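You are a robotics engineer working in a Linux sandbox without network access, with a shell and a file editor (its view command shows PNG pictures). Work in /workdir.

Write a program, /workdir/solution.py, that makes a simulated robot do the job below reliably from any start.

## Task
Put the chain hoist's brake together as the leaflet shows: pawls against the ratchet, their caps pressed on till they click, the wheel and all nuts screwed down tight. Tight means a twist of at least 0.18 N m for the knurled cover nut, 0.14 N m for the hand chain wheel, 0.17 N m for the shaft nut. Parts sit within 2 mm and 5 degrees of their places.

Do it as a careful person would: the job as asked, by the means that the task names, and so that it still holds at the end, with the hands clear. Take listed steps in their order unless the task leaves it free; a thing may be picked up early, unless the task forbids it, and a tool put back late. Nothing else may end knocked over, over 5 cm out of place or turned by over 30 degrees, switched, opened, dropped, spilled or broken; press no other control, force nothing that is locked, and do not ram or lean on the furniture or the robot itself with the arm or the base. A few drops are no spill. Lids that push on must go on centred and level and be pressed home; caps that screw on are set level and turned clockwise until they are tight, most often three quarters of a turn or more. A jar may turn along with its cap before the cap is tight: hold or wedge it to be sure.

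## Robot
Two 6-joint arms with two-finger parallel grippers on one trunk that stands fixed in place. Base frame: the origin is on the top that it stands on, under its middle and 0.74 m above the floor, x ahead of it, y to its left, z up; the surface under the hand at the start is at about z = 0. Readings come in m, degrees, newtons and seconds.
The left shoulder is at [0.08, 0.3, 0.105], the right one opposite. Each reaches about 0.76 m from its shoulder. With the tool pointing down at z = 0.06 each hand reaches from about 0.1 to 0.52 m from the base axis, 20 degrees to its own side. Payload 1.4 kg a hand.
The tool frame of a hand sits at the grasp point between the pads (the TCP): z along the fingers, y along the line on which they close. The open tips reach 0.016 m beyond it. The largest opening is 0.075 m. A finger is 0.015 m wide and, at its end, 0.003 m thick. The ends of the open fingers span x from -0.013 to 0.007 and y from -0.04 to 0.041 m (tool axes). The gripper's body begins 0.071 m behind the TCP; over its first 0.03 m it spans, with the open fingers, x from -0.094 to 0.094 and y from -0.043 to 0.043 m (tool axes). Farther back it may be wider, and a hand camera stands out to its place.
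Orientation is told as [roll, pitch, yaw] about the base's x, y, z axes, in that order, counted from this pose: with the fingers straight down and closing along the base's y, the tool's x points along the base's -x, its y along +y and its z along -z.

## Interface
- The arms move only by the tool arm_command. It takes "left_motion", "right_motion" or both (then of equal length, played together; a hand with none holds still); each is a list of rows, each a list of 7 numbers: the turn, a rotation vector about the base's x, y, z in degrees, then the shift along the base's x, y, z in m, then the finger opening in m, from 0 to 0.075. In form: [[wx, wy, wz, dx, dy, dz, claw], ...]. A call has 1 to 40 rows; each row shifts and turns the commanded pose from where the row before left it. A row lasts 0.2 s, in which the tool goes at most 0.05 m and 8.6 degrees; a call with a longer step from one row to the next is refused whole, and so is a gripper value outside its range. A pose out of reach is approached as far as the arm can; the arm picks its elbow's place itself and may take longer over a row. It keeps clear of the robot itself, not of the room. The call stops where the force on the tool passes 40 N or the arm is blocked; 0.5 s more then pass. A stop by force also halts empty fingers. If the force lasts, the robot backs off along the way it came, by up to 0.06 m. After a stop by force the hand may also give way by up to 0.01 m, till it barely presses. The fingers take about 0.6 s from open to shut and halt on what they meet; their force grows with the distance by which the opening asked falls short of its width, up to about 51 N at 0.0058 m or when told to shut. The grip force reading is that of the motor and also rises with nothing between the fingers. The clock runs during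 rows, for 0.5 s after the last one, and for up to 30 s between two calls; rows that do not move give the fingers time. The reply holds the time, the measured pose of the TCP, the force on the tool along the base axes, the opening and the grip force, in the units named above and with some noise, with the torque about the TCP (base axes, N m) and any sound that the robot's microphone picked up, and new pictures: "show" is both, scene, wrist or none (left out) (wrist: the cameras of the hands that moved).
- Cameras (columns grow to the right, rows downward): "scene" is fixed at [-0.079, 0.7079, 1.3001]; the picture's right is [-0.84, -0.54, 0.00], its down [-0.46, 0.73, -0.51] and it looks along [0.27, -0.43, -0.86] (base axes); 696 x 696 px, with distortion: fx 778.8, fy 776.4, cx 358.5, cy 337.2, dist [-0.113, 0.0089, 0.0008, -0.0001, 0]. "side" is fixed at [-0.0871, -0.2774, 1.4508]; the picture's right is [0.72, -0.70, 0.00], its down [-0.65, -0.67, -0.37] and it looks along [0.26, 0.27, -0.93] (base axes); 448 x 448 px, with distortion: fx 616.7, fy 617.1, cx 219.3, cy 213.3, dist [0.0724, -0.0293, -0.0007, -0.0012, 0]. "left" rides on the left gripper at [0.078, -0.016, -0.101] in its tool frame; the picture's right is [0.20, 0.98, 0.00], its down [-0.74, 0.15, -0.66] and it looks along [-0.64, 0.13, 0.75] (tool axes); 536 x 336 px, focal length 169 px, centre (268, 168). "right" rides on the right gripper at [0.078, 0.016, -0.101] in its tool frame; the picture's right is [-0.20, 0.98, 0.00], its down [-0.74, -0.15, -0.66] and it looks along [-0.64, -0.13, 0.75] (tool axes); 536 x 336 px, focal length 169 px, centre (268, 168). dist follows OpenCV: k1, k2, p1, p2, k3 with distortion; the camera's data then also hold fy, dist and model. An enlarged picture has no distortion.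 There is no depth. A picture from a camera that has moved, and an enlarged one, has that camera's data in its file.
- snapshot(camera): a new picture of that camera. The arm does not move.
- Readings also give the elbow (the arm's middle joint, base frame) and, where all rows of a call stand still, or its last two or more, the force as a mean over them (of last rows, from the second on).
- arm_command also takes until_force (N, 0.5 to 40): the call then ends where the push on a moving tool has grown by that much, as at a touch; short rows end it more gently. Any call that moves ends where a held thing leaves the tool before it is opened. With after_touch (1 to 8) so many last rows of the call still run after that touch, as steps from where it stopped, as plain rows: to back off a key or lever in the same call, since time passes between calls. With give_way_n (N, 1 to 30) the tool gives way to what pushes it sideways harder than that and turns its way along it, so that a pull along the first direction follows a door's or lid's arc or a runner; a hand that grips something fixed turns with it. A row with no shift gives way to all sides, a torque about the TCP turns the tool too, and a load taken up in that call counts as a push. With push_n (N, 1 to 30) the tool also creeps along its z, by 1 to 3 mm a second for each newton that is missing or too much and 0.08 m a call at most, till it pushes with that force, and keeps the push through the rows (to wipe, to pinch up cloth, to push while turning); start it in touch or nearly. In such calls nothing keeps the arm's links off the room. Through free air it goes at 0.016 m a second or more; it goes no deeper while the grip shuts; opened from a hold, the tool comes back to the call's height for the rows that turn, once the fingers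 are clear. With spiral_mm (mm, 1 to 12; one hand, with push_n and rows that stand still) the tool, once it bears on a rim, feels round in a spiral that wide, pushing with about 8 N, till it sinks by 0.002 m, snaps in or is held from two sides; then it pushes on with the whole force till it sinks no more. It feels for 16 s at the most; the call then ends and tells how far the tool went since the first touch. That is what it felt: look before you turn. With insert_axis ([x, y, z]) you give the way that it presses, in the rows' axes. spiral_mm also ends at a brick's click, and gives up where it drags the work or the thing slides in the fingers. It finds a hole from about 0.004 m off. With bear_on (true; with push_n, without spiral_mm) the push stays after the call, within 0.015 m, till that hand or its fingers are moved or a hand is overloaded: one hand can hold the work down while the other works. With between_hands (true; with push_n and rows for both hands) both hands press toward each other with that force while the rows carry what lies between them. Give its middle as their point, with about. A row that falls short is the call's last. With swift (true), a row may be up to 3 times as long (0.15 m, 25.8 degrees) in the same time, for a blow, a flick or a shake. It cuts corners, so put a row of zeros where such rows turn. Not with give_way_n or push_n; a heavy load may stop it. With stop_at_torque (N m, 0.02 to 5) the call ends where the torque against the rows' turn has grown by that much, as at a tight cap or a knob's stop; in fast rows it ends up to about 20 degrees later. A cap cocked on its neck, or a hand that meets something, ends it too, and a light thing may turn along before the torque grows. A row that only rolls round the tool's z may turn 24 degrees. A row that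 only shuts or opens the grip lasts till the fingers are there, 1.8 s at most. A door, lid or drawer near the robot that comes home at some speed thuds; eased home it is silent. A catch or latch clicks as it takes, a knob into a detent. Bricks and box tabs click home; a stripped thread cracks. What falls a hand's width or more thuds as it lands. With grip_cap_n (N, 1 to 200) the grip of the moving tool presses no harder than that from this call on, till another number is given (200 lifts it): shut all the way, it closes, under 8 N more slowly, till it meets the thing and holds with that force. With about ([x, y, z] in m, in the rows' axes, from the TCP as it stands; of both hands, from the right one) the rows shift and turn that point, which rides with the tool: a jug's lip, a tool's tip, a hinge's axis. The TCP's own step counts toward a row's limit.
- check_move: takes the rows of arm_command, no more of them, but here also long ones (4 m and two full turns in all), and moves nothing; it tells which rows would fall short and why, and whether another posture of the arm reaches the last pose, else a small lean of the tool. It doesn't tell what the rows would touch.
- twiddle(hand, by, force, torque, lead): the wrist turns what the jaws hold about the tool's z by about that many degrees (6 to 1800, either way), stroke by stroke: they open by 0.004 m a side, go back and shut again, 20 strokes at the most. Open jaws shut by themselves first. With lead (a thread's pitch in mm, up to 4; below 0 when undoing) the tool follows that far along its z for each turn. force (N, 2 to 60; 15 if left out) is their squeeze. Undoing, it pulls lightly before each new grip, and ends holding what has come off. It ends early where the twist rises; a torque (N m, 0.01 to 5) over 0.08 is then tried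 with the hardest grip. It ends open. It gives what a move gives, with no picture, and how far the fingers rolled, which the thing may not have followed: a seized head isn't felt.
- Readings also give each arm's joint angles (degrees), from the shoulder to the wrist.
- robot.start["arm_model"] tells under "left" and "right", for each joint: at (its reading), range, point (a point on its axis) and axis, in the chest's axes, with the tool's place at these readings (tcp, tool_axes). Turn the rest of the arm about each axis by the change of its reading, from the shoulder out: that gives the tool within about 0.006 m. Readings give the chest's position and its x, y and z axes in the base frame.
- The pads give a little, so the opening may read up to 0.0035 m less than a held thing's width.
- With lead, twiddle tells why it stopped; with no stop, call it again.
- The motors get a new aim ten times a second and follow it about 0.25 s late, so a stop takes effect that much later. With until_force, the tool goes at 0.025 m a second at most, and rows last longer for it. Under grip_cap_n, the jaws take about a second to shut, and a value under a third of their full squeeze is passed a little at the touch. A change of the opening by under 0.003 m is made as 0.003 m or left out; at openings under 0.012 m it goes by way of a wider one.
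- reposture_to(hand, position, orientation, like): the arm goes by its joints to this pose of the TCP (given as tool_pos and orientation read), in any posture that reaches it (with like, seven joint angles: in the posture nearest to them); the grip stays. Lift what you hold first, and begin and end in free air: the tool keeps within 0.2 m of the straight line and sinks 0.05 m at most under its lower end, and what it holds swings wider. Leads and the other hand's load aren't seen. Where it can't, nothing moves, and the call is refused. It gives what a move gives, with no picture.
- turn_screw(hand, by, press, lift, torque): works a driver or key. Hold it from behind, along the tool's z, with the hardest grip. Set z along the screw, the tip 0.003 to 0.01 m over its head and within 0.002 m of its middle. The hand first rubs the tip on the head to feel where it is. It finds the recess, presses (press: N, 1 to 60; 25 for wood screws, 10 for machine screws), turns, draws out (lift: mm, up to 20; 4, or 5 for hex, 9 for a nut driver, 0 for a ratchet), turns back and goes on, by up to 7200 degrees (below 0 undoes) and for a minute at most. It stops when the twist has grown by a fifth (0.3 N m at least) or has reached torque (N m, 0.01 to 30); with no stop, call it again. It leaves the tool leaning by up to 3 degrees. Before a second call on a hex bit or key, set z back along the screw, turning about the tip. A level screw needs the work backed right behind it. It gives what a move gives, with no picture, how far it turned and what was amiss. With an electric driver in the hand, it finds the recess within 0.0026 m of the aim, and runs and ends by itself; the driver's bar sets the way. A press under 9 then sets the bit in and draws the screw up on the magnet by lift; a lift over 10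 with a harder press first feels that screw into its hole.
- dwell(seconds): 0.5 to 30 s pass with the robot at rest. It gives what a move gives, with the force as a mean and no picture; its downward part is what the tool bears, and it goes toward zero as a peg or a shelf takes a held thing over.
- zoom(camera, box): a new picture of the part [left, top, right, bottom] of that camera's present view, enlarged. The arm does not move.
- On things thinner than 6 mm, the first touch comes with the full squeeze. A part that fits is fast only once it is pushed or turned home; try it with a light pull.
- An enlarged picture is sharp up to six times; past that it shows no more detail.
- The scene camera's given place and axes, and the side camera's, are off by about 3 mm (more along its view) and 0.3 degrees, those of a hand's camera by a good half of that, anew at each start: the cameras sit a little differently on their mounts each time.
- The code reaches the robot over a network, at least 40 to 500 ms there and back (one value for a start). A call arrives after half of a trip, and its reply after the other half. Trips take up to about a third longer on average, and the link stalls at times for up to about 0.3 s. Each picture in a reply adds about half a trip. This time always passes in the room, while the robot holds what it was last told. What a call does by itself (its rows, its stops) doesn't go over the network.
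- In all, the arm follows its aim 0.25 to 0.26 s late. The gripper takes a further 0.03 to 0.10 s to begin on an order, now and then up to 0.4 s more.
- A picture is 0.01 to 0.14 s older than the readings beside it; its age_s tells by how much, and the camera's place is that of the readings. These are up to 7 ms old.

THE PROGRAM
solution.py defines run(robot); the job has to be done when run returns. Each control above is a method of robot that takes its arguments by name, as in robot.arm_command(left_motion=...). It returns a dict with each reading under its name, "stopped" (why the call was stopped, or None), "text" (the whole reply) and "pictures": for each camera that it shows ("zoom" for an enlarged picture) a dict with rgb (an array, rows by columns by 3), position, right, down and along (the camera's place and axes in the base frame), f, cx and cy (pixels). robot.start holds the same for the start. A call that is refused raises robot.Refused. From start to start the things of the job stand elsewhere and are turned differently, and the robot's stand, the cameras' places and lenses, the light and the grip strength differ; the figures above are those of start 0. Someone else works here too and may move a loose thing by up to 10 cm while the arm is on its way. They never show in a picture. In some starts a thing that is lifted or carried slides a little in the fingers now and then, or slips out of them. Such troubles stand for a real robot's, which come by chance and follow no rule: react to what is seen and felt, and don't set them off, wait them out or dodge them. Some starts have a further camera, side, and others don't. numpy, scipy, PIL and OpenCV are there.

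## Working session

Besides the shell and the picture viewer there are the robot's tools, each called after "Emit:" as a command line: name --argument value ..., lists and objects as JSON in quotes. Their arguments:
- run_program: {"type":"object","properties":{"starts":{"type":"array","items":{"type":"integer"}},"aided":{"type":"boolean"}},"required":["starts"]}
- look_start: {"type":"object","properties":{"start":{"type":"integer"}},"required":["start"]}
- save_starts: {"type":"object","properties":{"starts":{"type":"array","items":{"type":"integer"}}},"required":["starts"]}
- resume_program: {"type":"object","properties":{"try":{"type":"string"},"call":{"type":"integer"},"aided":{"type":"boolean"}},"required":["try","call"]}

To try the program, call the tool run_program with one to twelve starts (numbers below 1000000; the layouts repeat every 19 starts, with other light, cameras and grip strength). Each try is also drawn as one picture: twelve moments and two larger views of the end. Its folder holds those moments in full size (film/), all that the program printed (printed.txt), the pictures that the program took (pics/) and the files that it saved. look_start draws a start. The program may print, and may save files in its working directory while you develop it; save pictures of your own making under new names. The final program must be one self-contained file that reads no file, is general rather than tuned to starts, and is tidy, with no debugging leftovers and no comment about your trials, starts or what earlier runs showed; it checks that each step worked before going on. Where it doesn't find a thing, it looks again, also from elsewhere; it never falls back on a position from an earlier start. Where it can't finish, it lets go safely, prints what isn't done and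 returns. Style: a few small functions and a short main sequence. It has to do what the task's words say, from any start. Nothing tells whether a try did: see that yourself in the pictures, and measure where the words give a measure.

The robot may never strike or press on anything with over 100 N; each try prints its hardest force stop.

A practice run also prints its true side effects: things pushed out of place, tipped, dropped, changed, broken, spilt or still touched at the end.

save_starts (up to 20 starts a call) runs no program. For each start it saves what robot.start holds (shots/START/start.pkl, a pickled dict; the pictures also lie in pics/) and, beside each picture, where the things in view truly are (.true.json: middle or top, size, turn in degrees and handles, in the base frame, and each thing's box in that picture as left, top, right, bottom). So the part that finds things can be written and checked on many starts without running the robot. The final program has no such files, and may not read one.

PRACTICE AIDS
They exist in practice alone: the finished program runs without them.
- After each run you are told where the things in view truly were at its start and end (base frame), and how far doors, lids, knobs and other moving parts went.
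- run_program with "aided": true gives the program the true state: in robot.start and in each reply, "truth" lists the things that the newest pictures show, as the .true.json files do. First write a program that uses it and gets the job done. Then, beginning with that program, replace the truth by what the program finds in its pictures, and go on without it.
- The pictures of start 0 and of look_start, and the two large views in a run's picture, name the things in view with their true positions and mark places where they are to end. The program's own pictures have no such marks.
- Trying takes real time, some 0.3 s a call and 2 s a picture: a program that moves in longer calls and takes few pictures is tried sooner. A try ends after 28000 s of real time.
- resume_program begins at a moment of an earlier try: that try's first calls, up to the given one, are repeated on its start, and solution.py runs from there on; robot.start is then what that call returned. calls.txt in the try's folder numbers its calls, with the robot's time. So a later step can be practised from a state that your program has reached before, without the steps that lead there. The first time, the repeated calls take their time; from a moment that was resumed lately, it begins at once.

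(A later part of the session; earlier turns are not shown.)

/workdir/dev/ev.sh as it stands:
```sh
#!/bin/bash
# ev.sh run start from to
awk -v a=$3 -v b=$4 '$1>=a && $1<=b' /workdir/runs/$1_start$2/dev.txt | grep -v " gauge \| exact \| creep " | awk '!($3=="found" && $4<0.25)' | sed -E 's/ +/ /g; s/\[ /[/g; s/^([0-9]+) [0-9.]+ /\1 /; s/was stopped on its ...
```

```bash
cd /workdir; for s in 12 14; do grep -B1 "TROUBLE.*injected) hand chain" runs/041_start$s/dev.txt | cut -c1-220; done; for s in 4 6 10; do grep -B1 "TROUBLE.*injected) hand chain" runs/041_start$s/dev.txt | cut -c1-220; done; for s in 6 10 15; do echo == $s; grep "TROUBLE.* pawl \[\|TURNOVER pawl [lr]\|PULL pawl [lr]\|DONE pawl \[" runs/041_start$s/dev.txt | sed -E 's/TROUBLE //; s/was stopped on its way:.*left the tool/slip/; s/ +/ /g; s/\(\[0.[0-9]+, -?0.[0-9]+, 0.097\][^)]*\)/(on)/g' | cut -c1-170; done
```

```text
927 1667.6 INJECTED [0.3749, 0.0052, 0.2468]
928 1667.6 TROUBLE the left arm was stopped on its way: the held thing left the tool (injected) hand chain wheel [([0.375, -0.172, -0.009], 32.0, 180, [-0.028, 0.011])]
787 1078.8 INJECTED [0.3826, -0.2728, 0.231]
788 1078.8 TROUBLE the right arm was stopped on its way: the held thing left the tool (injected) hand chain wheel [([0.389, -0.343, 0.043], -106.0, 2, [0.022, 0.064])]
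== 6
335 390.1 the right arm slip (injected) pawl [([0.213, -0.119, 0.004], -26.0, 180, [0.0, 0.008]), ([0.241, -0.21, 0.004], -101.0, 0, [0.0, 0.008])]
420 562.5 DONE pawl [(on)]
421 562.5 TURNOVER pawl left 32.3 179 to 79 [238.7 139.83 42.65]
451 681.3 TURNOVER pawl right 11.5 90 to 20 [233.74 107.94 13.41]
464 697.5 the pawl is not between the fingers pawl [([0.31, -0.123, 0.01], 59.0, 90, [-0.013, 0.034]), (on)]
477 759.9 TURNOVER pawl right 14.4 90 to 37 [ 319.1 -147.71 6.05]
490 797.1 the pawl is not between the fingers pawl [([0.297, -0.118, 0.013], 72.0, 90, [-0.009, 0.035]), (on)]
503 860.8 TURNOVER pawl right 9.6 90 to 15 [ 350.31 -201.84 12.63]
514 892.3 the pawl is not between the fingers pawl [([0.311, -0.119, 0.004], 52.0, 0, [0.0, 0.008]), (on)]
547 1004.1 the pawl is not well in the hand pawl [([0.311, -0.12, 0.004], 53.0, 0, [0.0, 0.008]), (on)]
628 1174.6 DONE pawl [(on), (on)]
790 1447.0 DONE pawl [(on), (on)]
794 1450.4 DONE pawl [(on), (on)]
== 10
404 493.9 the pawl is not between the fingers pawl [([0.182, 0.178, 0.004], -102.0, 0, [0.0, 0.008]), ([0.239, -0.002, 0.004], -172.0, 1, [0.0, 0.009])]
435 606.5 the left arm slip (injected) pawl [([0.182, 0.178, 0.004], -102.0, 0, [0.0, 0.008]), ([0.229, 0.076, 0.004], 70.0, 180, [0.0, 0.008])]
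494 737.5 DONE pawl [(on)]
496 746.4 TURNOVER pawl right 31.9 179 to 80 [476.44 -88.4 42.47]
528 830.0 TURNOVER pawl right 14.7 92 to 37 [ 481.14 -147.34 7.62]
543 869.6 the pawl is not between the fingers pawl [(on), ([0.409, -0.25, 0.01], 131.0, 90, [-0.013, 0.034])]
555 919.1 TURNOVER pawl right 17.9 93 to 49 [ 474.19 -184.31 9.5 ]
568 952.5 the pawl is not between the fingers pawl [(on), ([0.409, -0.249, 0.01], 121.0, 90, [-0.013, 0.034])]
580 1002.2 TURNOVER pawl right 14.1 90 to 31 [ 450.58 -354.06 5.51]
600 1044.8 the pawl is not well in the hand pawl [(on), ([0.412, -0.25, 0.027], 24.0, 0, [0.023, 0.032])]
615 1063.4 the right arm is kept from its way pawl [(on), ([0.475, -0.131, 0.004], 18.0, 0, [0.0, 0.008])]
694 1214.0 DONE pawl [(on), (on)]
964 1710.8 DONE pawl [(on), (on)]
968 1713.8 DONE pawl [(on), (on)]
== 15
417 484.9 the right arm slip (injected) pawl [([0.196, -0.021, 0.004], -85.0, 0, [0.0, 0.008]), ([0.248, -0.108, 0.004], 122.0, 0, [0.0, 0.008])]
473 610.9 DONE pawl [(on)]
488 626.6 the left arm slip; the commanded pose is now the measured one pawl [([0.224, -0.001, 0.004], 68.0, 180, [0.0, 0.008]), (on)]
507 713.5 TURNOVER pawl right 33.2 180 to 80 [ 277.84 -129.2 48.53]
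537 796.5 TURNOVER pawl right 14.2 89 to 36 [ 284.36 -126.72 17.65]
558 840.3 the pawl is not between the fingers pawl [([0.314, -0.144, 0.01], 121.0, 90, [-0.013, 0.034]), (on)]
572 926.1 TURNOVER pawl right 16.6 90 to 45 [246.73 167.51 7.46]
585 942.1 the pawl is not between the fingers pawl [([0.311, -0.142, 0.01], 119.0, 89, [-0.013, 0.034]), (on)]
600 1024.7 TURNOVER pawl right 19.9 89 to 54 [ 336.62 -218.36 8.13]
613 1056.2 the pawl is not between the fingers pawl [([0.312, -0.14, 0.01], 120.0, 89, [-0.013, 0.034]), (on)]
627 1142.8 TURNOVER pawl right 13.3 89 to 34 [ 464.86 -396.72 5.93]
646 1167.4 the pawl is not between the fingers pawl [([0.299, -0.126, 0.012], 120.0, 90, [-0.01, 0.035]), (on)]
784 2286.3 there is no way to grip the pawl pawl [([0.298, -0.126, 0.01], 120.0, 90, [-0.013, 0.034]), (on)]
787 2313.4 TURNOVER pawl right 12.9 90 to 30 [236.49 -4.24 5.38]
802 2331.4 the pawl is not between the fingers pawl [([0.29, -0.127, 0.01], 119.0, 90, [-0.013, 0.034]), (on)]
818 2441.5 TURNOVER pawl left 12.6 89 to 14 [ 314.22 -205.59 12.17]
831 2462.2 the left arm does not get to where it is sent pawl [([0.29, -0.127, 0.01], 119.0, 90, [-0.013, 0.034]), (on)]
845 2555.5 TURNOVER pawl right 13.4 90 to 35 [237.16 -40.79 6.06]
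860 2573.9 the pawl is not between the fingers pawl [([0.283, -0.126, 0.01], 118.0, 90, [-0.013, 0.034]), (on)]
873 2637.0 TURNOVER pawl left 11.4 90 to 15 [204.69 343.95 3.25]
896 2682.2 the pawl is not between the fingers pawl [([0.276, -0.121, 0.012], 114.0, 88, [-0.011, 0.035]), (on)]
910 2750.4 TURNOVER pawl left 12.4 90 to 25 [224.1 359.24 4.72]
927 2791.5 the pawl is not between the fingers pawl [([0.268, -0.121, 0.01], 96.0, 90, [-0.013, 0.034]), (on)]
947 2921.6 TURNOVER pawl right 11.3 90 to 25 [233.26 59.38 11.37]
960 2955.4 the pawl is not between the fingers pawl [([0.241, -0.121, 0.011], 161.0, 90, [-0.013, 0.034]), (on)]
```

```bash
cd /workdir; for s in 4 6 10 12 14 15; do echo $s $(stat -c %y runs/041_start$s/pics/000_left.png | cut -c12-19) $(ls -t --time-style=+%T -l runs/041_start$s/tr | sed -n 2p | awk '{print $6}') $(ls -tr --time-style=+%T -l runs/041_start$s/tr | sed -n 2p | awk '{print $6}'); done; uptime; free -m | head -2; ps aux --sort=-%cpu | head -4 | cut -c1-150; grep -h "passed its limit" runs/041_start6/moves.txt | cut -c1-200; grep -h -B3 "TROUBLE.*kept from" runs/041_start{4,10}/moves.txt | cut -c1-330
```

```text
4 00:00:00 06:47:24 06:06:48
6 00:00:00 06:58:07 06:06:33
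10 00:00:00 07:01:19 06:06:35
12 00:00:00 08:15:38 06:06:50
14 00:00:00 07:39:03 06:06:35
15 00:00:00 07:07:00 06:06:34
 11:01:03 up 14:41,  0 users,  load average: 0.16, 0.06, 0.01
               total        used        free      shared  buff/cache   available
Mem:            3984         357        3630          13         226        3627
USER       PID %CPU %MEM    VSZ   RSS TTY      STAT START   TIME COMMAND
root         1  0.5  0.3  66176 14268 ?        S<Ll Jan01   4:25 /process_api --firecracker-init --addr 0.0.0.0:2024 --max-ws-buffer-size 32768 --bloc
root     11068  0.1  0.0      0     0 ?        I    10:32   0:02 [kdamond.0]
489 797.1 r 1 [0.0, 0.0, 0.0, 0.0, 0.0, 0.0] 0.0 {} -> [292.2, -126.5, 34.0] F [0.2, 0.2, 0.8] M [0.0, 0.06, -0.02] w 0.0 40.7 stops so far: 1, the hardest at 60 N stopped in row 1 (right hand): the f
853 1245.9 r 14 [7.1, 4.9, 99.3, -204.2, -73.6, -133.6] 54.0 {} -> [154.0, -218.7, 72.2] F [-2.1, 1.8, -1.7] M [-0.05, -0.03, -0.05] w 53.6 0.0 
# sight right 0.87 [-0.08  0.07 -0.63  2.99  0.01  1.43] [ 149.1  -225.57    1.43]
855 1247.6 r 1 [-0.3, -0.2, -0.1, 0.9, -3.6, -28.2] 36.0 {} -> [153.4, -218.7, 71.0] F [-1.8, -0.4, -0.6] M [-0.01, 0.01, -0.03] w 35.5 0.0 right hand out of reach, approached as far as the arm can: row 1 (row 1: the arm would meet the robot's body; short by 0.027 m and 0.0 degrees)
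# TROUBLE the right arm is kept from its way shaft nut [([0.153, -0.224, 0.006], -151.0, 0, [0.0, 0.011])]
--
612 1060.9 r 1 [-0.3, 0.7, 0.3, -2.4, -0.9, 1.5] 0.0 {} -> [458.3, -145.3, 27.3] F [-2.0, 0.4, 7.1] M [0.05, -0.08, 0.0] w 15.0 52.3 hardest press of base, trunk or arm so far: 31 N stops so far: 2
613 1062.2 r 1 [0.0, 0.0, 0.0, 0.0, 0.0, 0.0] 23.6 {} -> [450.7, -148.4, 20.6] F [-0.2, -0.7, 6.7] M [0.01, -0.09, 0.01] w 23.2 0.1 hardest press of base, trunk or arm so far: 31 N stops so far: 2
614 1063.4 r 3 [-0.6, 1.1, -0.4, -4.5, -2.1, 33.9] 23.6 {} -> [437.4, -153.7, 43.7] F [0.9, 0.8, -3.3] M [0.02, -0.05, 0.03] w 23.2 0.0 hardest press of base, trunk or arm so far: 31 N stops so far: 2
# TROUBLE the right arm is kept from its way pawl [([0.393, 0.112, 0.097], 46.0, 7, [0.091, 0.104]), ([0.475, -0.131, 0.004], 18.0, 0, [0.0, 0.008])]
--
1335 2407.7 r 3 [-7.7, 6.1, 0.1, 6.8, 1.1, 5.3] 0.0 {} -> [353.1, 137.1, 183.5] F [-0.6, -2.9, -0.5] M [0.25, -0.28, -0.09] w 53.8 51.7 hardest press of base, trunk or arm so far: 31 N stops so far: 2
1336 2409.0 r 1 [0.0, 0.0, 0.0, 0.0, 0.0, 0.0] 60.0 {} -> [340.4, 121.6, 169.7] F [-2.0, -3.5, -2.0] M [0.02, -0.09, -0.01] w 59.7 0.1 hardest press of base, trunk or arm so far: 31 N stops so far: 2
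1337 2410.3 r 3 [-5.6, 3.9, 0.6, -16.0, -18.2, 22.5] 60.0 {} -> [324.1, 103.9, 190.3] F [1.5, 2.5, 1.1] M [0.01, -0.02, 0.05] w 59.7 0.1 hardest press of base, trunk or arm so far: 31 N stops so far: 2
# TROUBLE the right arm is kept from its way wheel guard [([0.36, 0.134, 0.156], 46.0, 0, [0.147, 0.164])]
```

```bash
cd /workdir; grep -B9 "TROUBLE.*sit right\|TROUBLE.*disc is not betw" runs/041_start14/dev.txt | grep "SEAT\|TROUBLE\|REGRIP\|FETCH\|spiral" | sed -E 's/ +/ /g' | cut -c1-200;  grep -h -B4 "TROUBLE.*wheel is not betw" runs/041_start{4,10}/moves.txt | cut -c1-230; dev/ev.sh 041 10 385 406
```

```text
260 348.9 spiral [ 0.61 1.67 -0.11 -0.93 1.41 1.87] right w 56.7 None
265 352.2 SEAT 0.35 [ -0.49 0.95 -15.59 -0.03 0.19 2.37]
268 356.4 SEAT 0.35 [-0.24 -1.98 -0.11 -1.03 1.44 2.33]
269 356.4 TROUBLE the ratchet ring does not sit right ratchet ring [([0.362, -0.15, 0.1], -151.0, 7, [0.092, 0.107])]
292 397.4 spiral [-0.53 -6.02 -5.33 -0.4 -0.69 0.99] right w 56.7 None
297 400.8 SEAT 0.63 [-0.04 -4.25 -4.97 -0.59 -0.08 2.65]
300 406.6 SEAT 0.65 [-0.16 -4.01 -4.85 -1.06 0.82 2.68]
301 406.6 TROUBLE the ratchet ring does not sit right ratchet ring [([0.362, -0.15, 0.099], -150.0, 5, [0.093, 0.105])]
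329 436.3 SEAT 0.62 [ 1.91 -2.87 30.71 0.32 -0.6 2.25]
332 441.0 SEAT 0.61 [ 1.91 -2.55 30.49 0.23 -1.45 2.11]
333 441.0 TROUBLE the ratchet ring does not sit right ratchet ring [([0.361, -0.149, 0.099], -149.0, 4, [0.093, 0.104])]
359 470.2 SEAT 0.62 [ 0.29 -0.33 -14.57 -0.64 -0.34 1.35]
361 470.2 FETCH friction disc right 5.1 tilt 40 sweep 0
382 497.8 TROUBLE the friction disc is not between the fingers friction disc [([0.408, 0.213, 0.023], -115.0, 0, [0.021, 0.024]), ([0.36, -0.149, 0.093], -143.0, 0, [0.091, 0.094])]
698 1020.2 r 2 [-0.5, -1.1, -0.7, 0.7, 3.1, 12.9] 42.0 {} -> [433.8, -333.5, 75.4] F [1.3, -0.8, -2.0] M [0.02, -0.04, 0.05] w 42.0 0.0 
699 1021.6 r 4 [0.5, 1.0, 0.7, -1.0, -2.7, -13.3] 42.0 {} -> [432.9, -335.7, 64.4] F [0.2, 0.2, 1.1] M [0.03, 0.03, 0.0] w 42.0 0.0 
700 1023.0 r 4 [0.0, 0.2, 0.1, 0.1, 0.2, -14.3] 42.0 {} -> [432.5, -335.1, 48.4] F [-0.1, 0.8, 2.0] M [0.0, 0.04, 0.02] w 42.0 0.0 
701 1024.0 r 1 [0.0, 0.0, 0.0, 0.0, 0.0, 0.0] 0.0 {} -> [432.4, -335.2, 47.7] F [-1.2, 0.8, -0.3] M [0.0, -0.04, -0.02] w 34.5 51.5 
# TROUBLE the hand chain wheel is not between the fingers hand chain wheel [([0.437, -0.338, 0.02], -91.0, 0, [0.0, 0.039])]
--
982 1731.1 l 2 [-1.5, -0.1, -1.3, 6.4, 3.0, 19.3] 42.0 {} -> [265.1, -111.1, 87.9] F [-0.7, -0.2, -2.6] M [-0.03, -0.03, 0.01] w 42.0 0.1 hardest press of base, trunk or arm so far: 31 N stops so far: 2
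983 1732.9 l 6 [1.5, 0.1, 1.3, -6.5, -3.0, -18.7] 42.0 {} -> [256.9, -113.3, 71.5] F [0.7, 2.6, 0.8] M [0.0, 0.02, -0.05] w 42.0 0.1 hardest press of base, trunk or arm so far: 31 N stops so far: 2
984 1734.3 l 4 [0.1, 0.0, 0.0, 0.3, -0.5, -14.0] 42.0 {} -> [257.1, -113.9, 58.1] F [-0.7, 0.4, 1.8] M [0.07, 0.06, -0.05] w 42.0 0.0 hardest press of base, trunk or arm so far: 31 N stops so far: 2
985 1735.4 l 1 [0.0, 0.0, 0.0, 0.0, 0.0, 0.0] 0.0 {} -> [258.5, -113.4, 58.0] F [-2.8, 4.0, 0.7] M [-0.09, 0.0, 0.01] w 34.6 52.3 hardest press of base, trunk or arm so far: 31 N stops so far: 2
# TROUBLE the hand chain wheel is not between the fingers hand chain wheel [([0.27, -0.108, 0.02], -116.0, 0, [0.0, 0.039])]
391 sight left 0.89 [361.52 134.32 100.29]
391 SEAT 0.89 [-0.01 0.04 -1.17 -0.1 -0.3 0.29]
392 DONE friction disc [([0.361, 0.134, 0.093], -170.0, 0, [0.091, 0.094]), ([0.361, 0.134, 0.102], -23.0, 0, [0.1, 0.103])]
393 FETCH pawl left 5.0 tilt 15 sweep 0
395 sight left 0.52 [243.31 19.34 0.61]
399 sight left 0.58 [244.04 19.23 1.48]
404 TROUBLE the pawl is not between the fingers pawl [([0.182, 0.178, 0.004], -102.0, 0, [0.0, 0.008]), ([0.239, -0.002, 0.004], -172.0, 1, [0.0, 0.00
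```

```bash
cd /workdir; ls; wc -l src/*.py dev/core.py; cat solution.py; cat dev/build.py; cat dev/driver.py
```

```text
dev
mont.py
pics
runs
shots
solution.py
src
start0
tr.py
   125 src/a_geom.py
   263 src/b_models.py
   249 src/c_vision.py
   199 src/d_arm.py
   295 src/e_plan.py
    85 src/e_seek.py
   179 src/f_bench.py
   115 src/g_survey.py
   305 src/h_skills.py
   139 src/i_main.py
  1954 dev/core.py
  3908 total
import sys; sys.path.insert(0,'/workdir/dev')
import dbg, core, inject
def run(robot):
    core.run(inject.install(robot,0.5,dbg.start_no()))
import glob
open('/workdir/dev/core.py','w').write(''.join(open(f).read() for f in sorted(glob.glob('/workdir/src/[a-z]_*.py'))).rstrip()+'\n')
import sys; sys.path.insert(0,'/workdir/dev')
import dbg, core
def run(robot):
    core.run(dbg.begin(robot))
```

```bash
cd /workdir; cat src/a_geom.py src/b_models.py
```

```text
"""Assembles the brake of a chain hoist. Lengths are in mm, angles in degrees, poses are 4x4 matrices.

Every part is known by a small solid model whose edges are fitted to the pictures. The fixed hoist serves as
the gauge against which each arm's readings are corrected.
"""
import itertools
from dataclasses import dataclass, field, replace
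from functools import cached_property

import cv2
import numpy as np
from scipy.spatial import ConvexHull
from scipy.spatial.transform import Rotation

inv = np.linalg.inv
norm = np.linalg.norm
random = np.random.default_rng(0)


class Trouble(Exception):
    """A step that did not work."""


# ---------------------------------------------------------------- poses

def shift(x=0.0, y=0.0, z=0.0):
    pose = np.tile(np.eye(4), np.broadcast(x, y, z).shape + (1, 1))
    pose[..., 0, 3], pose[..., 1, 3], pose[..., 2, 3] = x, y, z
    return pose


def turn(axis, angle):
    i, j = {"x": (1, 2), "y": (2, 0), "z": (0, 1)}[axis]
    pose = np.tile(np.eye(4), np.shape(angle) + (1, 1))
    pose[..., i, i] = pose[..., j, j] = np.cos(np.radians(angle))
    pose[..., j, i] = np.sin(np.radians(angle))
    pose[..., i, j] = -pose[..., j, i]
    return pose


def twist(step):
    """The pose for a rotation vector followed by a shift."""
    step = np.asarray(step, float)
    pose = shift(*step.T[3:])
    pose[..., :3, :3] = Rotation.from_rotvec(step[..., :3], degrees=True).as_matrix()
    return pose


def untwist(pose):
    return np.concatenate([Rotation.from_matrix(pose[..., :3, :3]).as_rotvec(degrees=True), pose[..., :3, 3]], -1)


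def apply(pose, points):
    if pose.ndim == 2:
        return points @ pose[:3, :3].T + pose[:3, 3]
    return points @ pose[..., :3, :3].swapaxes(-1, -2) + pose[..., None, :3, 3]


def difference(start, end):
    """The turn and the shift from one pose to another, in the base's axes."""
    return np.concatenate([untwist(end @ inv(start))[..., :3], end[..., :3, 3] - start[..., :3, 3]], -1)


def moved(pose, step):
    return shift(*(pose[:3, 3] + step[3:])) @ twist([*step[:3], 0, 0, 0]) @ shift(*-pose[:3, 3]) @ pose


def yaw_of(pose):
    return np.degrees(np.arctan2(pose[1, 0], pose[0, 0]))


def lean_of(pose):
    return np.degrees(np.arccos(np.clip(pose[..., 2, 2], -1, 1)))


def levelled(pose):
    return shift(*pose[:3, 3]) @ turn("z", yaw_of(pose))


def turned_like(pose, other):
    """The pose, turned about its own z to match the other."""
    return pose @ turn("z", yaw_of(inv(pose) @ other))


# ---------------------------------------------------------------- kinematics

DOWN = np.diag([-1.0, 1, -1, 1])
LOWEST = np.array([-140, -88, 24, -88, -88, -118])
HIGHEST = np.array([140, 118, 175, 88, 88, 118])
UPPER_ARM, FOREARM, WRIST, HAND = 264, (245, 60), 74, (-44, 0, -166.3)


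def chain(joints):
    """Frames of shoulder, elbow, wrist, hand and tool, counted from the arm's foot."""
    swing, lift, bend, pitch, lean, roll = np.moveaxis(joints, -1, 0)
    shoulder = shift(z=105) @ turn("z", swing) @ shift(20) @ turn("y", lift)
    elbow = shoulder @ shift(z=UPPER_ARM) @ turn("y", bend - 90)
    wrist = elbow @ shift(FOREARM[0], 0, FOREARM[1]) @ turn("y", pitch - 90)
    hand = wrist @ shift(z=-WRIST) @ turn("x", lean) @ turn("z", roll)
    return shoulder, elbow, wrist, hand, hand @ shift(*HAND) @ DOWN


def solve(tool):
    """Joint angles for tool poses counted from the arm's foot. For a pose that is too far, the arm is straight."""
    hand = tool @ DOWN @ shift(*-np.array(HAND))
    x, y, z = np.moveaxis(hand[..., :3, 3], -1, 0)
    swing = np.arctan2(y, x)
    rest = turn("z", -np.degrees(swing)) @ hand
    tip = np.arctan2(rest[..., 0, 2], rest[..., 2, 2])
    lean = -np.arcsin(rest[..., 1, 2].clip(-1, 1))
    roll = np.arctan2(rest[..., 1, 0], rest[..., 1, 1])
    out, up = np.hypot(x, y) - 20 + WRIST * np.sin(tip), z - 105 + WRIST * np.cos(tip)
    fore = np.hypot(*FOREARM)
    cosine = (out ** 2 + up ** 2 - UPPER_ARM ** 2 - fore ** 2) / (2 * UPPER_ARM * fore)
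    knee = np.arccos(cosine.clip(-1, 1))
    lift = np.arctan2(out, up) - np.arctan2(fore * np.sin(knee), UPPER_ARM + fore * np.cos(knee))
    bend = knee + np.arctan2(FOREARM[1], FOREARM[0])
    return np.degrees(np.stack([swing, lift, bend, np.pi + tip - lift - bend, lean, roll], -1))


def leeway(joints):
    """How far the joints are from their limits."""
    return np.minimum(joints - LOWEST, HIGHEST - joints).min(-1)


# ---------------------------------------------------------------- models

def circle(radius, x=0, y=0, corners=40, phase=0):
    angle = np.radians(phase + np.arange(corners) * 360 / corners)
    return np.c_[x + radius * np.cos(angle), y + radius * np.sin(angle)]


def rectangle(half_x, half_y, x=0, y=0):
    return np.array([(half_x, -half_y), (half_x, half_y), (-half_x, half_y), (-half_x, -half_y)]) + [x, y]


def hull(*outlines):
    points = np.vstack(outlines)
    return points[ConvexHull(points).vertices]


class Prism:
    """An upright solid with an anticlockwise outline. A clockwise outline is the rim of a hole."""

    def __init__(self, corners, bottom, top, rims=("bottom", "top"), tint=None, inset=0.25):
        self.corners, self.bottom, self.top, self.rims, self.tint = np.array(corners, float), bottom, top, rims, tint
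        sides = np.roll(self.corners, -1, 0) - self.corners
        lengths = norm(sides, axis=1)
        self.along = sides / lengths[:, None]
        self.normals = self.along[:, ::-1] * [1, -1]
        self.opaque = (self.corners * self.normals).sum(1) @ lengths > 0
        self.sharp = (self.along * np.roll(self.along, 1, 0)).sum(1) < 0.7
        counts = np.maximum(1, np.round(lengths / 2)).astype(int)
        self.side = np.repeat(np.arange(len(counts)), counts)
        fractions = np.concatenate([(np.arange(n) + 0.5) / n for n in counts])
        self.rim = self.corners[self.side] + sides[self.side] * fractions[:, None]
        self.levels = np.linspace(bottom, top, 2 * max(1, int((top - bottom) / 1.5)) + 1)[1::2]
        walls = ConvexHull(self.corners[::1 if self.sharp.any() or len(counts) < 20 else 2]).equations
        self.planes = np.vstack([np.insert(walls, 2, 0, 1), [0, 0, 1, -top], [0, 0, -1, bottom]])
        self.middle = self.corners.mean(0)
        radii = norm(self.corners - self.middle, axis=1)
        self.radius, self.round = radii.max(), len(radii) >= 12 and np.ptp(radii) < 4
        spots = self.rim[::len(self.rim) // 12 + 1]
        self.face = np.insert(spots + inset * (self.middle - spots), 2, top, 1)

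    def edges(self, eye):
        """Points and directions of the edges that face the eye."""
        front = ((eye[:2] - self.corners) * self.normals).sum(1) > 0
        points, along = [np.zeros((0, 3))], [np.zeros((0, 3))]
        for rim, level, open_to_eye in (("top", self.top, eye[2] > self.top),
                                        ("bottom", self.bottom, eye[2] < self.bottom)):
            if rim in self.rims:
                seen = front[self.side] | open_to_eye
                points.append(np.insert(self.rim[seen], 2, level, 1))
                along.append(np.insert(self.along[self.side][seen], 2, 0, 1))
        if self.opaque and self.top - self.bottom > 1:
            for corner in self.corners[(front != np.roll(front, 1)) | (self.sharp & front)]:
                points.append(np.c_[np.tile(corner, (len(self.levels), 1)), self.levels])
                along.append(np.tile([0.0, 0, 1], (len(self.levels), 1)))
        return np.vstack(points), np.vstack(along)

    def distance(self, points):
        """How far points are from this solid and all that is under it."""
        if self.round:
            beside = norm(points[:, :2] - self.middle, axis=1) - self.radius
        else:
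            beside = (points @ self.planes[:-2, :3].T + self.planes[:-2, 3]).max(1)
        above = points[:, 2] - self.top
        return np.hypot(beside.clip(0), above.clip(0)) + np.maximum(beside, above).clip(None, 0)

    def placed(self, pose):
        """This solid after a shift and a turn about the vertical."""
        corners = apply(pose, np.insert(self.corners, 2, 0, 1))[:, :2]
        return Prism(corners, self.bottom + pose[2, 3], self.top + pose[2, 3], self.rims, self.tint)


class Wire:
    """A line of edges that is always in view."""
    opaque = False

    def __init__(self, corners, counts, tint=None):
        corners, self.tint = np.array(corners, float), tint
        sides = np.diff(corners, axis=0)
        self.points = np.vstack([np.linspace(a, b, 2 * n + 1)[1::2] for a, b, n in zip(corners, corners[1:], counts)])
        self.along = np.repeat(sides / norm(sides, axis=1)[:, None], counts, 0)
        self.face = 0.9 * self.points[::5] + 0.1 * self.points.mean(0)

    def edges(self, eye):
        return self.points, self.along


def finger_outlines(width):
    corners = [(6.3, 18.5, -40), (5.7, 7.57, -12.3), (5.7, 2.8, 14.55), (5.7, -0.1, 14.55), (-6.2, -0.1, 14.25),
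               (-31.1, 0.4, -15)]
    return [Wire([(x, s * (width / 2 + y), z) for x, y, z in corners], [14, 20, 8, 8, 20]) for s in (1, -1)]


def rod(radius, bottom, top, x=0, y=0, **options):
    return Prism(circle(radius, x, y), bottom, top, **options)


def bore(radius, bottom, top, x=0):
    return Prism(circle(radius, x)[::-1], bottom, top)


def ring(radius, height, hole, tint):
    return [rod(radius, 0, height, tint=tint, inset=(1 - hole / radius) / 2), bore(hole, 0, height)]


# Tints are the logarithms of red over green and of blue over green, less those of the table.
STEEL, PAPER, BLUE, RED = (-.11, .25), (-.1, .2), (-.4, .62), (.95, .15)
ORANGE, BRASS, BROWN = (.6, -.4), (.25, -.78), (.34, .02)
PLATE = 85
STUD, POST = 47, 70


def hoist_model():
    model = [Prism(hull(circle(64, corners=48), circle(16, 0, POST, 24), circle(16, 0, -POST, 24)), -5, 0, tint=ORANGE),
             rod(7, 0, 30, rims=["bottom"]), rod(6.5, 30, 59, rims=["top"]), rod(5, 59, 71.5)]
    for s in (1, -1):
        model += [rod(7, 0, 76, y=s * POST), rod(4, 76, 86.6, y=s * POST), rod(2.5, 0, 13.3, s * 44.56, s * 24.97),
                  rod(7, 0, 8, s * STUD), rod(4, 8, 16.7, s * STUD), rod(3, 16.7, 23, s * STUD)]
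    return [solid.placed(shift(z=PLATE)) for solid in model]


def pawl_model():
    angle = np.radians(np.linspace(55.5, 317, 30))
    return [Prism([*8.8 * np.c_[np.cos(angle), np.sin(angle)], (20.4, 6.9), (23, 25.4)], 0, 8, tint=BLUE), bore(4.3, 0, 8)]


def ratchet_model():
    teeth = np.stack([circle(29.4, corners=24), circle(26.5, corners=24, phase=0.5)], 1).reshape(-1, 2)
    return [Prism(teeth, 0, 6, tint=STEEL), bore(16, 0, 6)]


def hexagon(flats, bottom, top):
    return Prism(circle(flats / np.sqrt(3), corners=6, phase=30), bottom, top, tint=STEEL)


@dataclass(eq=False)
class Kind:
    """What a part looks like and how it is held: by faces so far apart, about a level, with the tips so high,
    from these sides and so far off its middle. After a fall it may be tipped by one of the falls."""
    name: str
    model: list
    width: float
    level: float
    tips: float
    yaws: np.ndarray = field(default_factory=lambda: np.arange(0, 360, 10))
    period: float = 0
    offsets: np.ndarray = 0
    falls: tuple = ()

    @property
    def height(self):
        return max(solid.top for solid in self.model)

    @property
    def radius(self):
        return max(norm(solid.corners, axis=1).max() for solid in self.model)

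    @property
    def hole(self):
        return max(solid.radius for solid in self.model if not solid.opaque)

    @property
    def round(self):
        return len(self.yaws) > 6

    @property
    def room(self):
        return [solid for solid in self.model if solid.opaque]

    @property
    def footprint(self):
        return np.vstack([np.insert(solid.rim[::4], 2, 0, 1) for solid in self.model])

    @property
    def body(self):
        """Points inside it, and their tint."""
        solid = next(solid for solid in self.model if solid.tint)
        return solid.face - [0, 0, min(4, (solid.top - solid.bottom) / 2)], solid.tint

    @property
    def turns(self):
        return np.arange(0, self.period or 1, 12 if self.radius > 60 else 90)

    @property
    def stances(self):
        """The ways in which it may lie on a place."""
        poses = np.array([turn("z", yaw) @ fall @ shift(z=-self.height / 2) for fall in (shift(), *self.falls)
                          for yaw in range(0, self.period or (360 if abs(fall[2, 2]) < 0.5 else 1), 30)])
        return shift(z=-self.lowest(poses)) @ poses

    def bounds(self, pose):
        return apply(pose, np.vstack([self.footprint, self.footprint + [0, 0, self.height]]))

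    def lowest(self, pose):
        return self.bounds(pose)[..., 2].min(-1)

    def place(self, pose):
        """The place under its middle on which it lies."""
        return shift(*apply(pose, np.array([0, 0, self.height / 2]))[:2], self.lowest(pose))


@dataclass(eq=False)
class Fixture:
    """What a thing that stays in its place looks like, the room that it takes up, and how it may be turned."""
    name: str
    model: list
    room: list
    radius: float
    turns: np.ndarray


FLATS = np.arange(30, 360, 60)
SIDE, BACK = turn("y", 90), turn("y", 180)
MECHANISM = hoist_model()
HUB = Kind("brake hub", [rod(26, 0, 6, tint=STEEL), rod(11, 6, 16.2), bore(7.2, 0, 17.8)], 22, 12, 7.5)
DISC = Kind("friction disc", ring(26, 3, 11.4, BROWN), 52, 1.5, -1.5)
BUSH = Kind("bronze bush", ring(14.9, 6, 11.25, BRASS), 29.8, 3.5, 0.5)
RATCHET = Kind("ratchet ring", ratchet_model(), 58.5, 3.5, 0.5, falls=[BACK])
PAWL = Kind("pawl", pawl_model(), 17.6, 5, 1, np.array([43, 30, 17, 223, 210, 197]), 360,
            falls=[BACK, *SIDE @ turn("z", [47, -123])])
CAP = Kind("pawl cap", [rod(7.45, 0, 10.5, rims=["bottom"], tint=RED), rod(6.2, 11.9, 12, rims=["top"]),
                        bore(3.1, 0, 7)], 14.9, 8, 3, falls=[SIDE, BACK])
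WHEEL = Kind("hand chain wheel", [hexagon(30.35, 24.85, 39), bore(7, 25, 39), Prism(circle(54.12, corners=12), 10.4, 13.4),
                                  Prism(circle(54.12, corners=12), 21.85, 24.85, tint=STEEL)], 30, 34, 29, FLATS + 60)
WASHER = Kind("check washer", ring(13, 4, 5.2, STEEL), 26, 2.2, 0)
SHAFT_NUT = Kind("shaft nut", [hexagon(24, 0, 11), bore(5.25, 0, 11)], 24, 6.5, 1.5, FLATS, falls=[SIDE])
GUARD = Kind("wheel guard", [Prism(rectangle(87.8, 26.85), 14.3, 17, tint=ORANGE), bore(4.8, 14.3, 17, POST),
                             bore(4.8, 14.3, 17, -POST), Prism(rectangle(60, 26.85), 0, 14.3, ["bottom"])],
             54, 11, 4, np.tile([0, 180], 3), 180, np.repeat([0, -45, 45], 2))
COVER_NUT = Kind("knurled cover nut", [rod(13.5, 3, 13, tint=BRASS), rod(8.9, 0, 3, rims=["bottom"]), bore(4.25, 0, 13)],
                 27, 8.5, 3, falls=[SIDE, BACK])
ON_REST = [(HUB, shift(-85, -45, 21)), (BUSH, shift(-5, -45, 21)), (WASHER, shift(70, -45, 21)),
           (DISC, shift(-88, 45, 21)), (DISC, shift(-2, 45, 21)), (RATCHET, shift(87, 45, 21))]
ON_TABLE = [GUARD, WHEEL, PAWL, PAWL, CAP, CAP, COVER_NUT, COVER_NUT, SHAFT_NUT]

STAND = [Prism(rectangle(75, 100), 0, 23), rod(64, 23, 80, rims=[]), rod(28, 59, 68, 119), bore(17, 59, 68, 119)]
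RAILS = [Prism(rectangle(125, 85), 0, 12), Prism(rectangle(115, 11, y=45), 12, 21),
         Prism(rectangle(115, 6, y=-45), 12, 21)]
HOIST = Fixture("hoist", MECHANISM + STAND, MECHANISM + STAND[:3] + [Prism(rectangle(45, 10, 60), 0, 70)], 130,
                np.arange(-80, 81, 10))
REST = Fixture("parts rest", RAILS + [solid.placed(pose) for kind, pose in ON_REST for solid in kind.model], RAILS, 150,
               np.arange(0, 360, 8))
LEAFLET = Fixture("leaflet", [Wire([(0, -210, 3), (0, 210, 3), (150, 210, 260), (150, -210, 260), (0, -210, 3)],
                                   [30, 22, 30, 22], PAPER)],
                  [Prism(rectangle(100 - 12.5 * k, 210, 100 + 12.5 * k), 43 * k, 43 * k + 43) for k in range(6)], 260,
                  np.arange(-72, 73, 6))


@dataclass(eq=False)
class Part:
    """A part or a fixture, and where it was last seen. One that has gone astray may lean, and on anything."""
    kind: Kind
    pose: np.ndarray
    fitted: bool = False
    astray: bool = False

    def solids(self):
        if lean_of(self.pose) > 5:
            points = self.kind.bounds(self.pose)
            return [Prism(hull(points[:, :2]), points[:, 2].min(), points[:, 2].max())]
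        return [solid.placed(self.pose) for solid in self.kind.room]

    def screens(self, margin):
        return [solid.planes - [0, 0, 0, margin] for solid in self.solids()]
```

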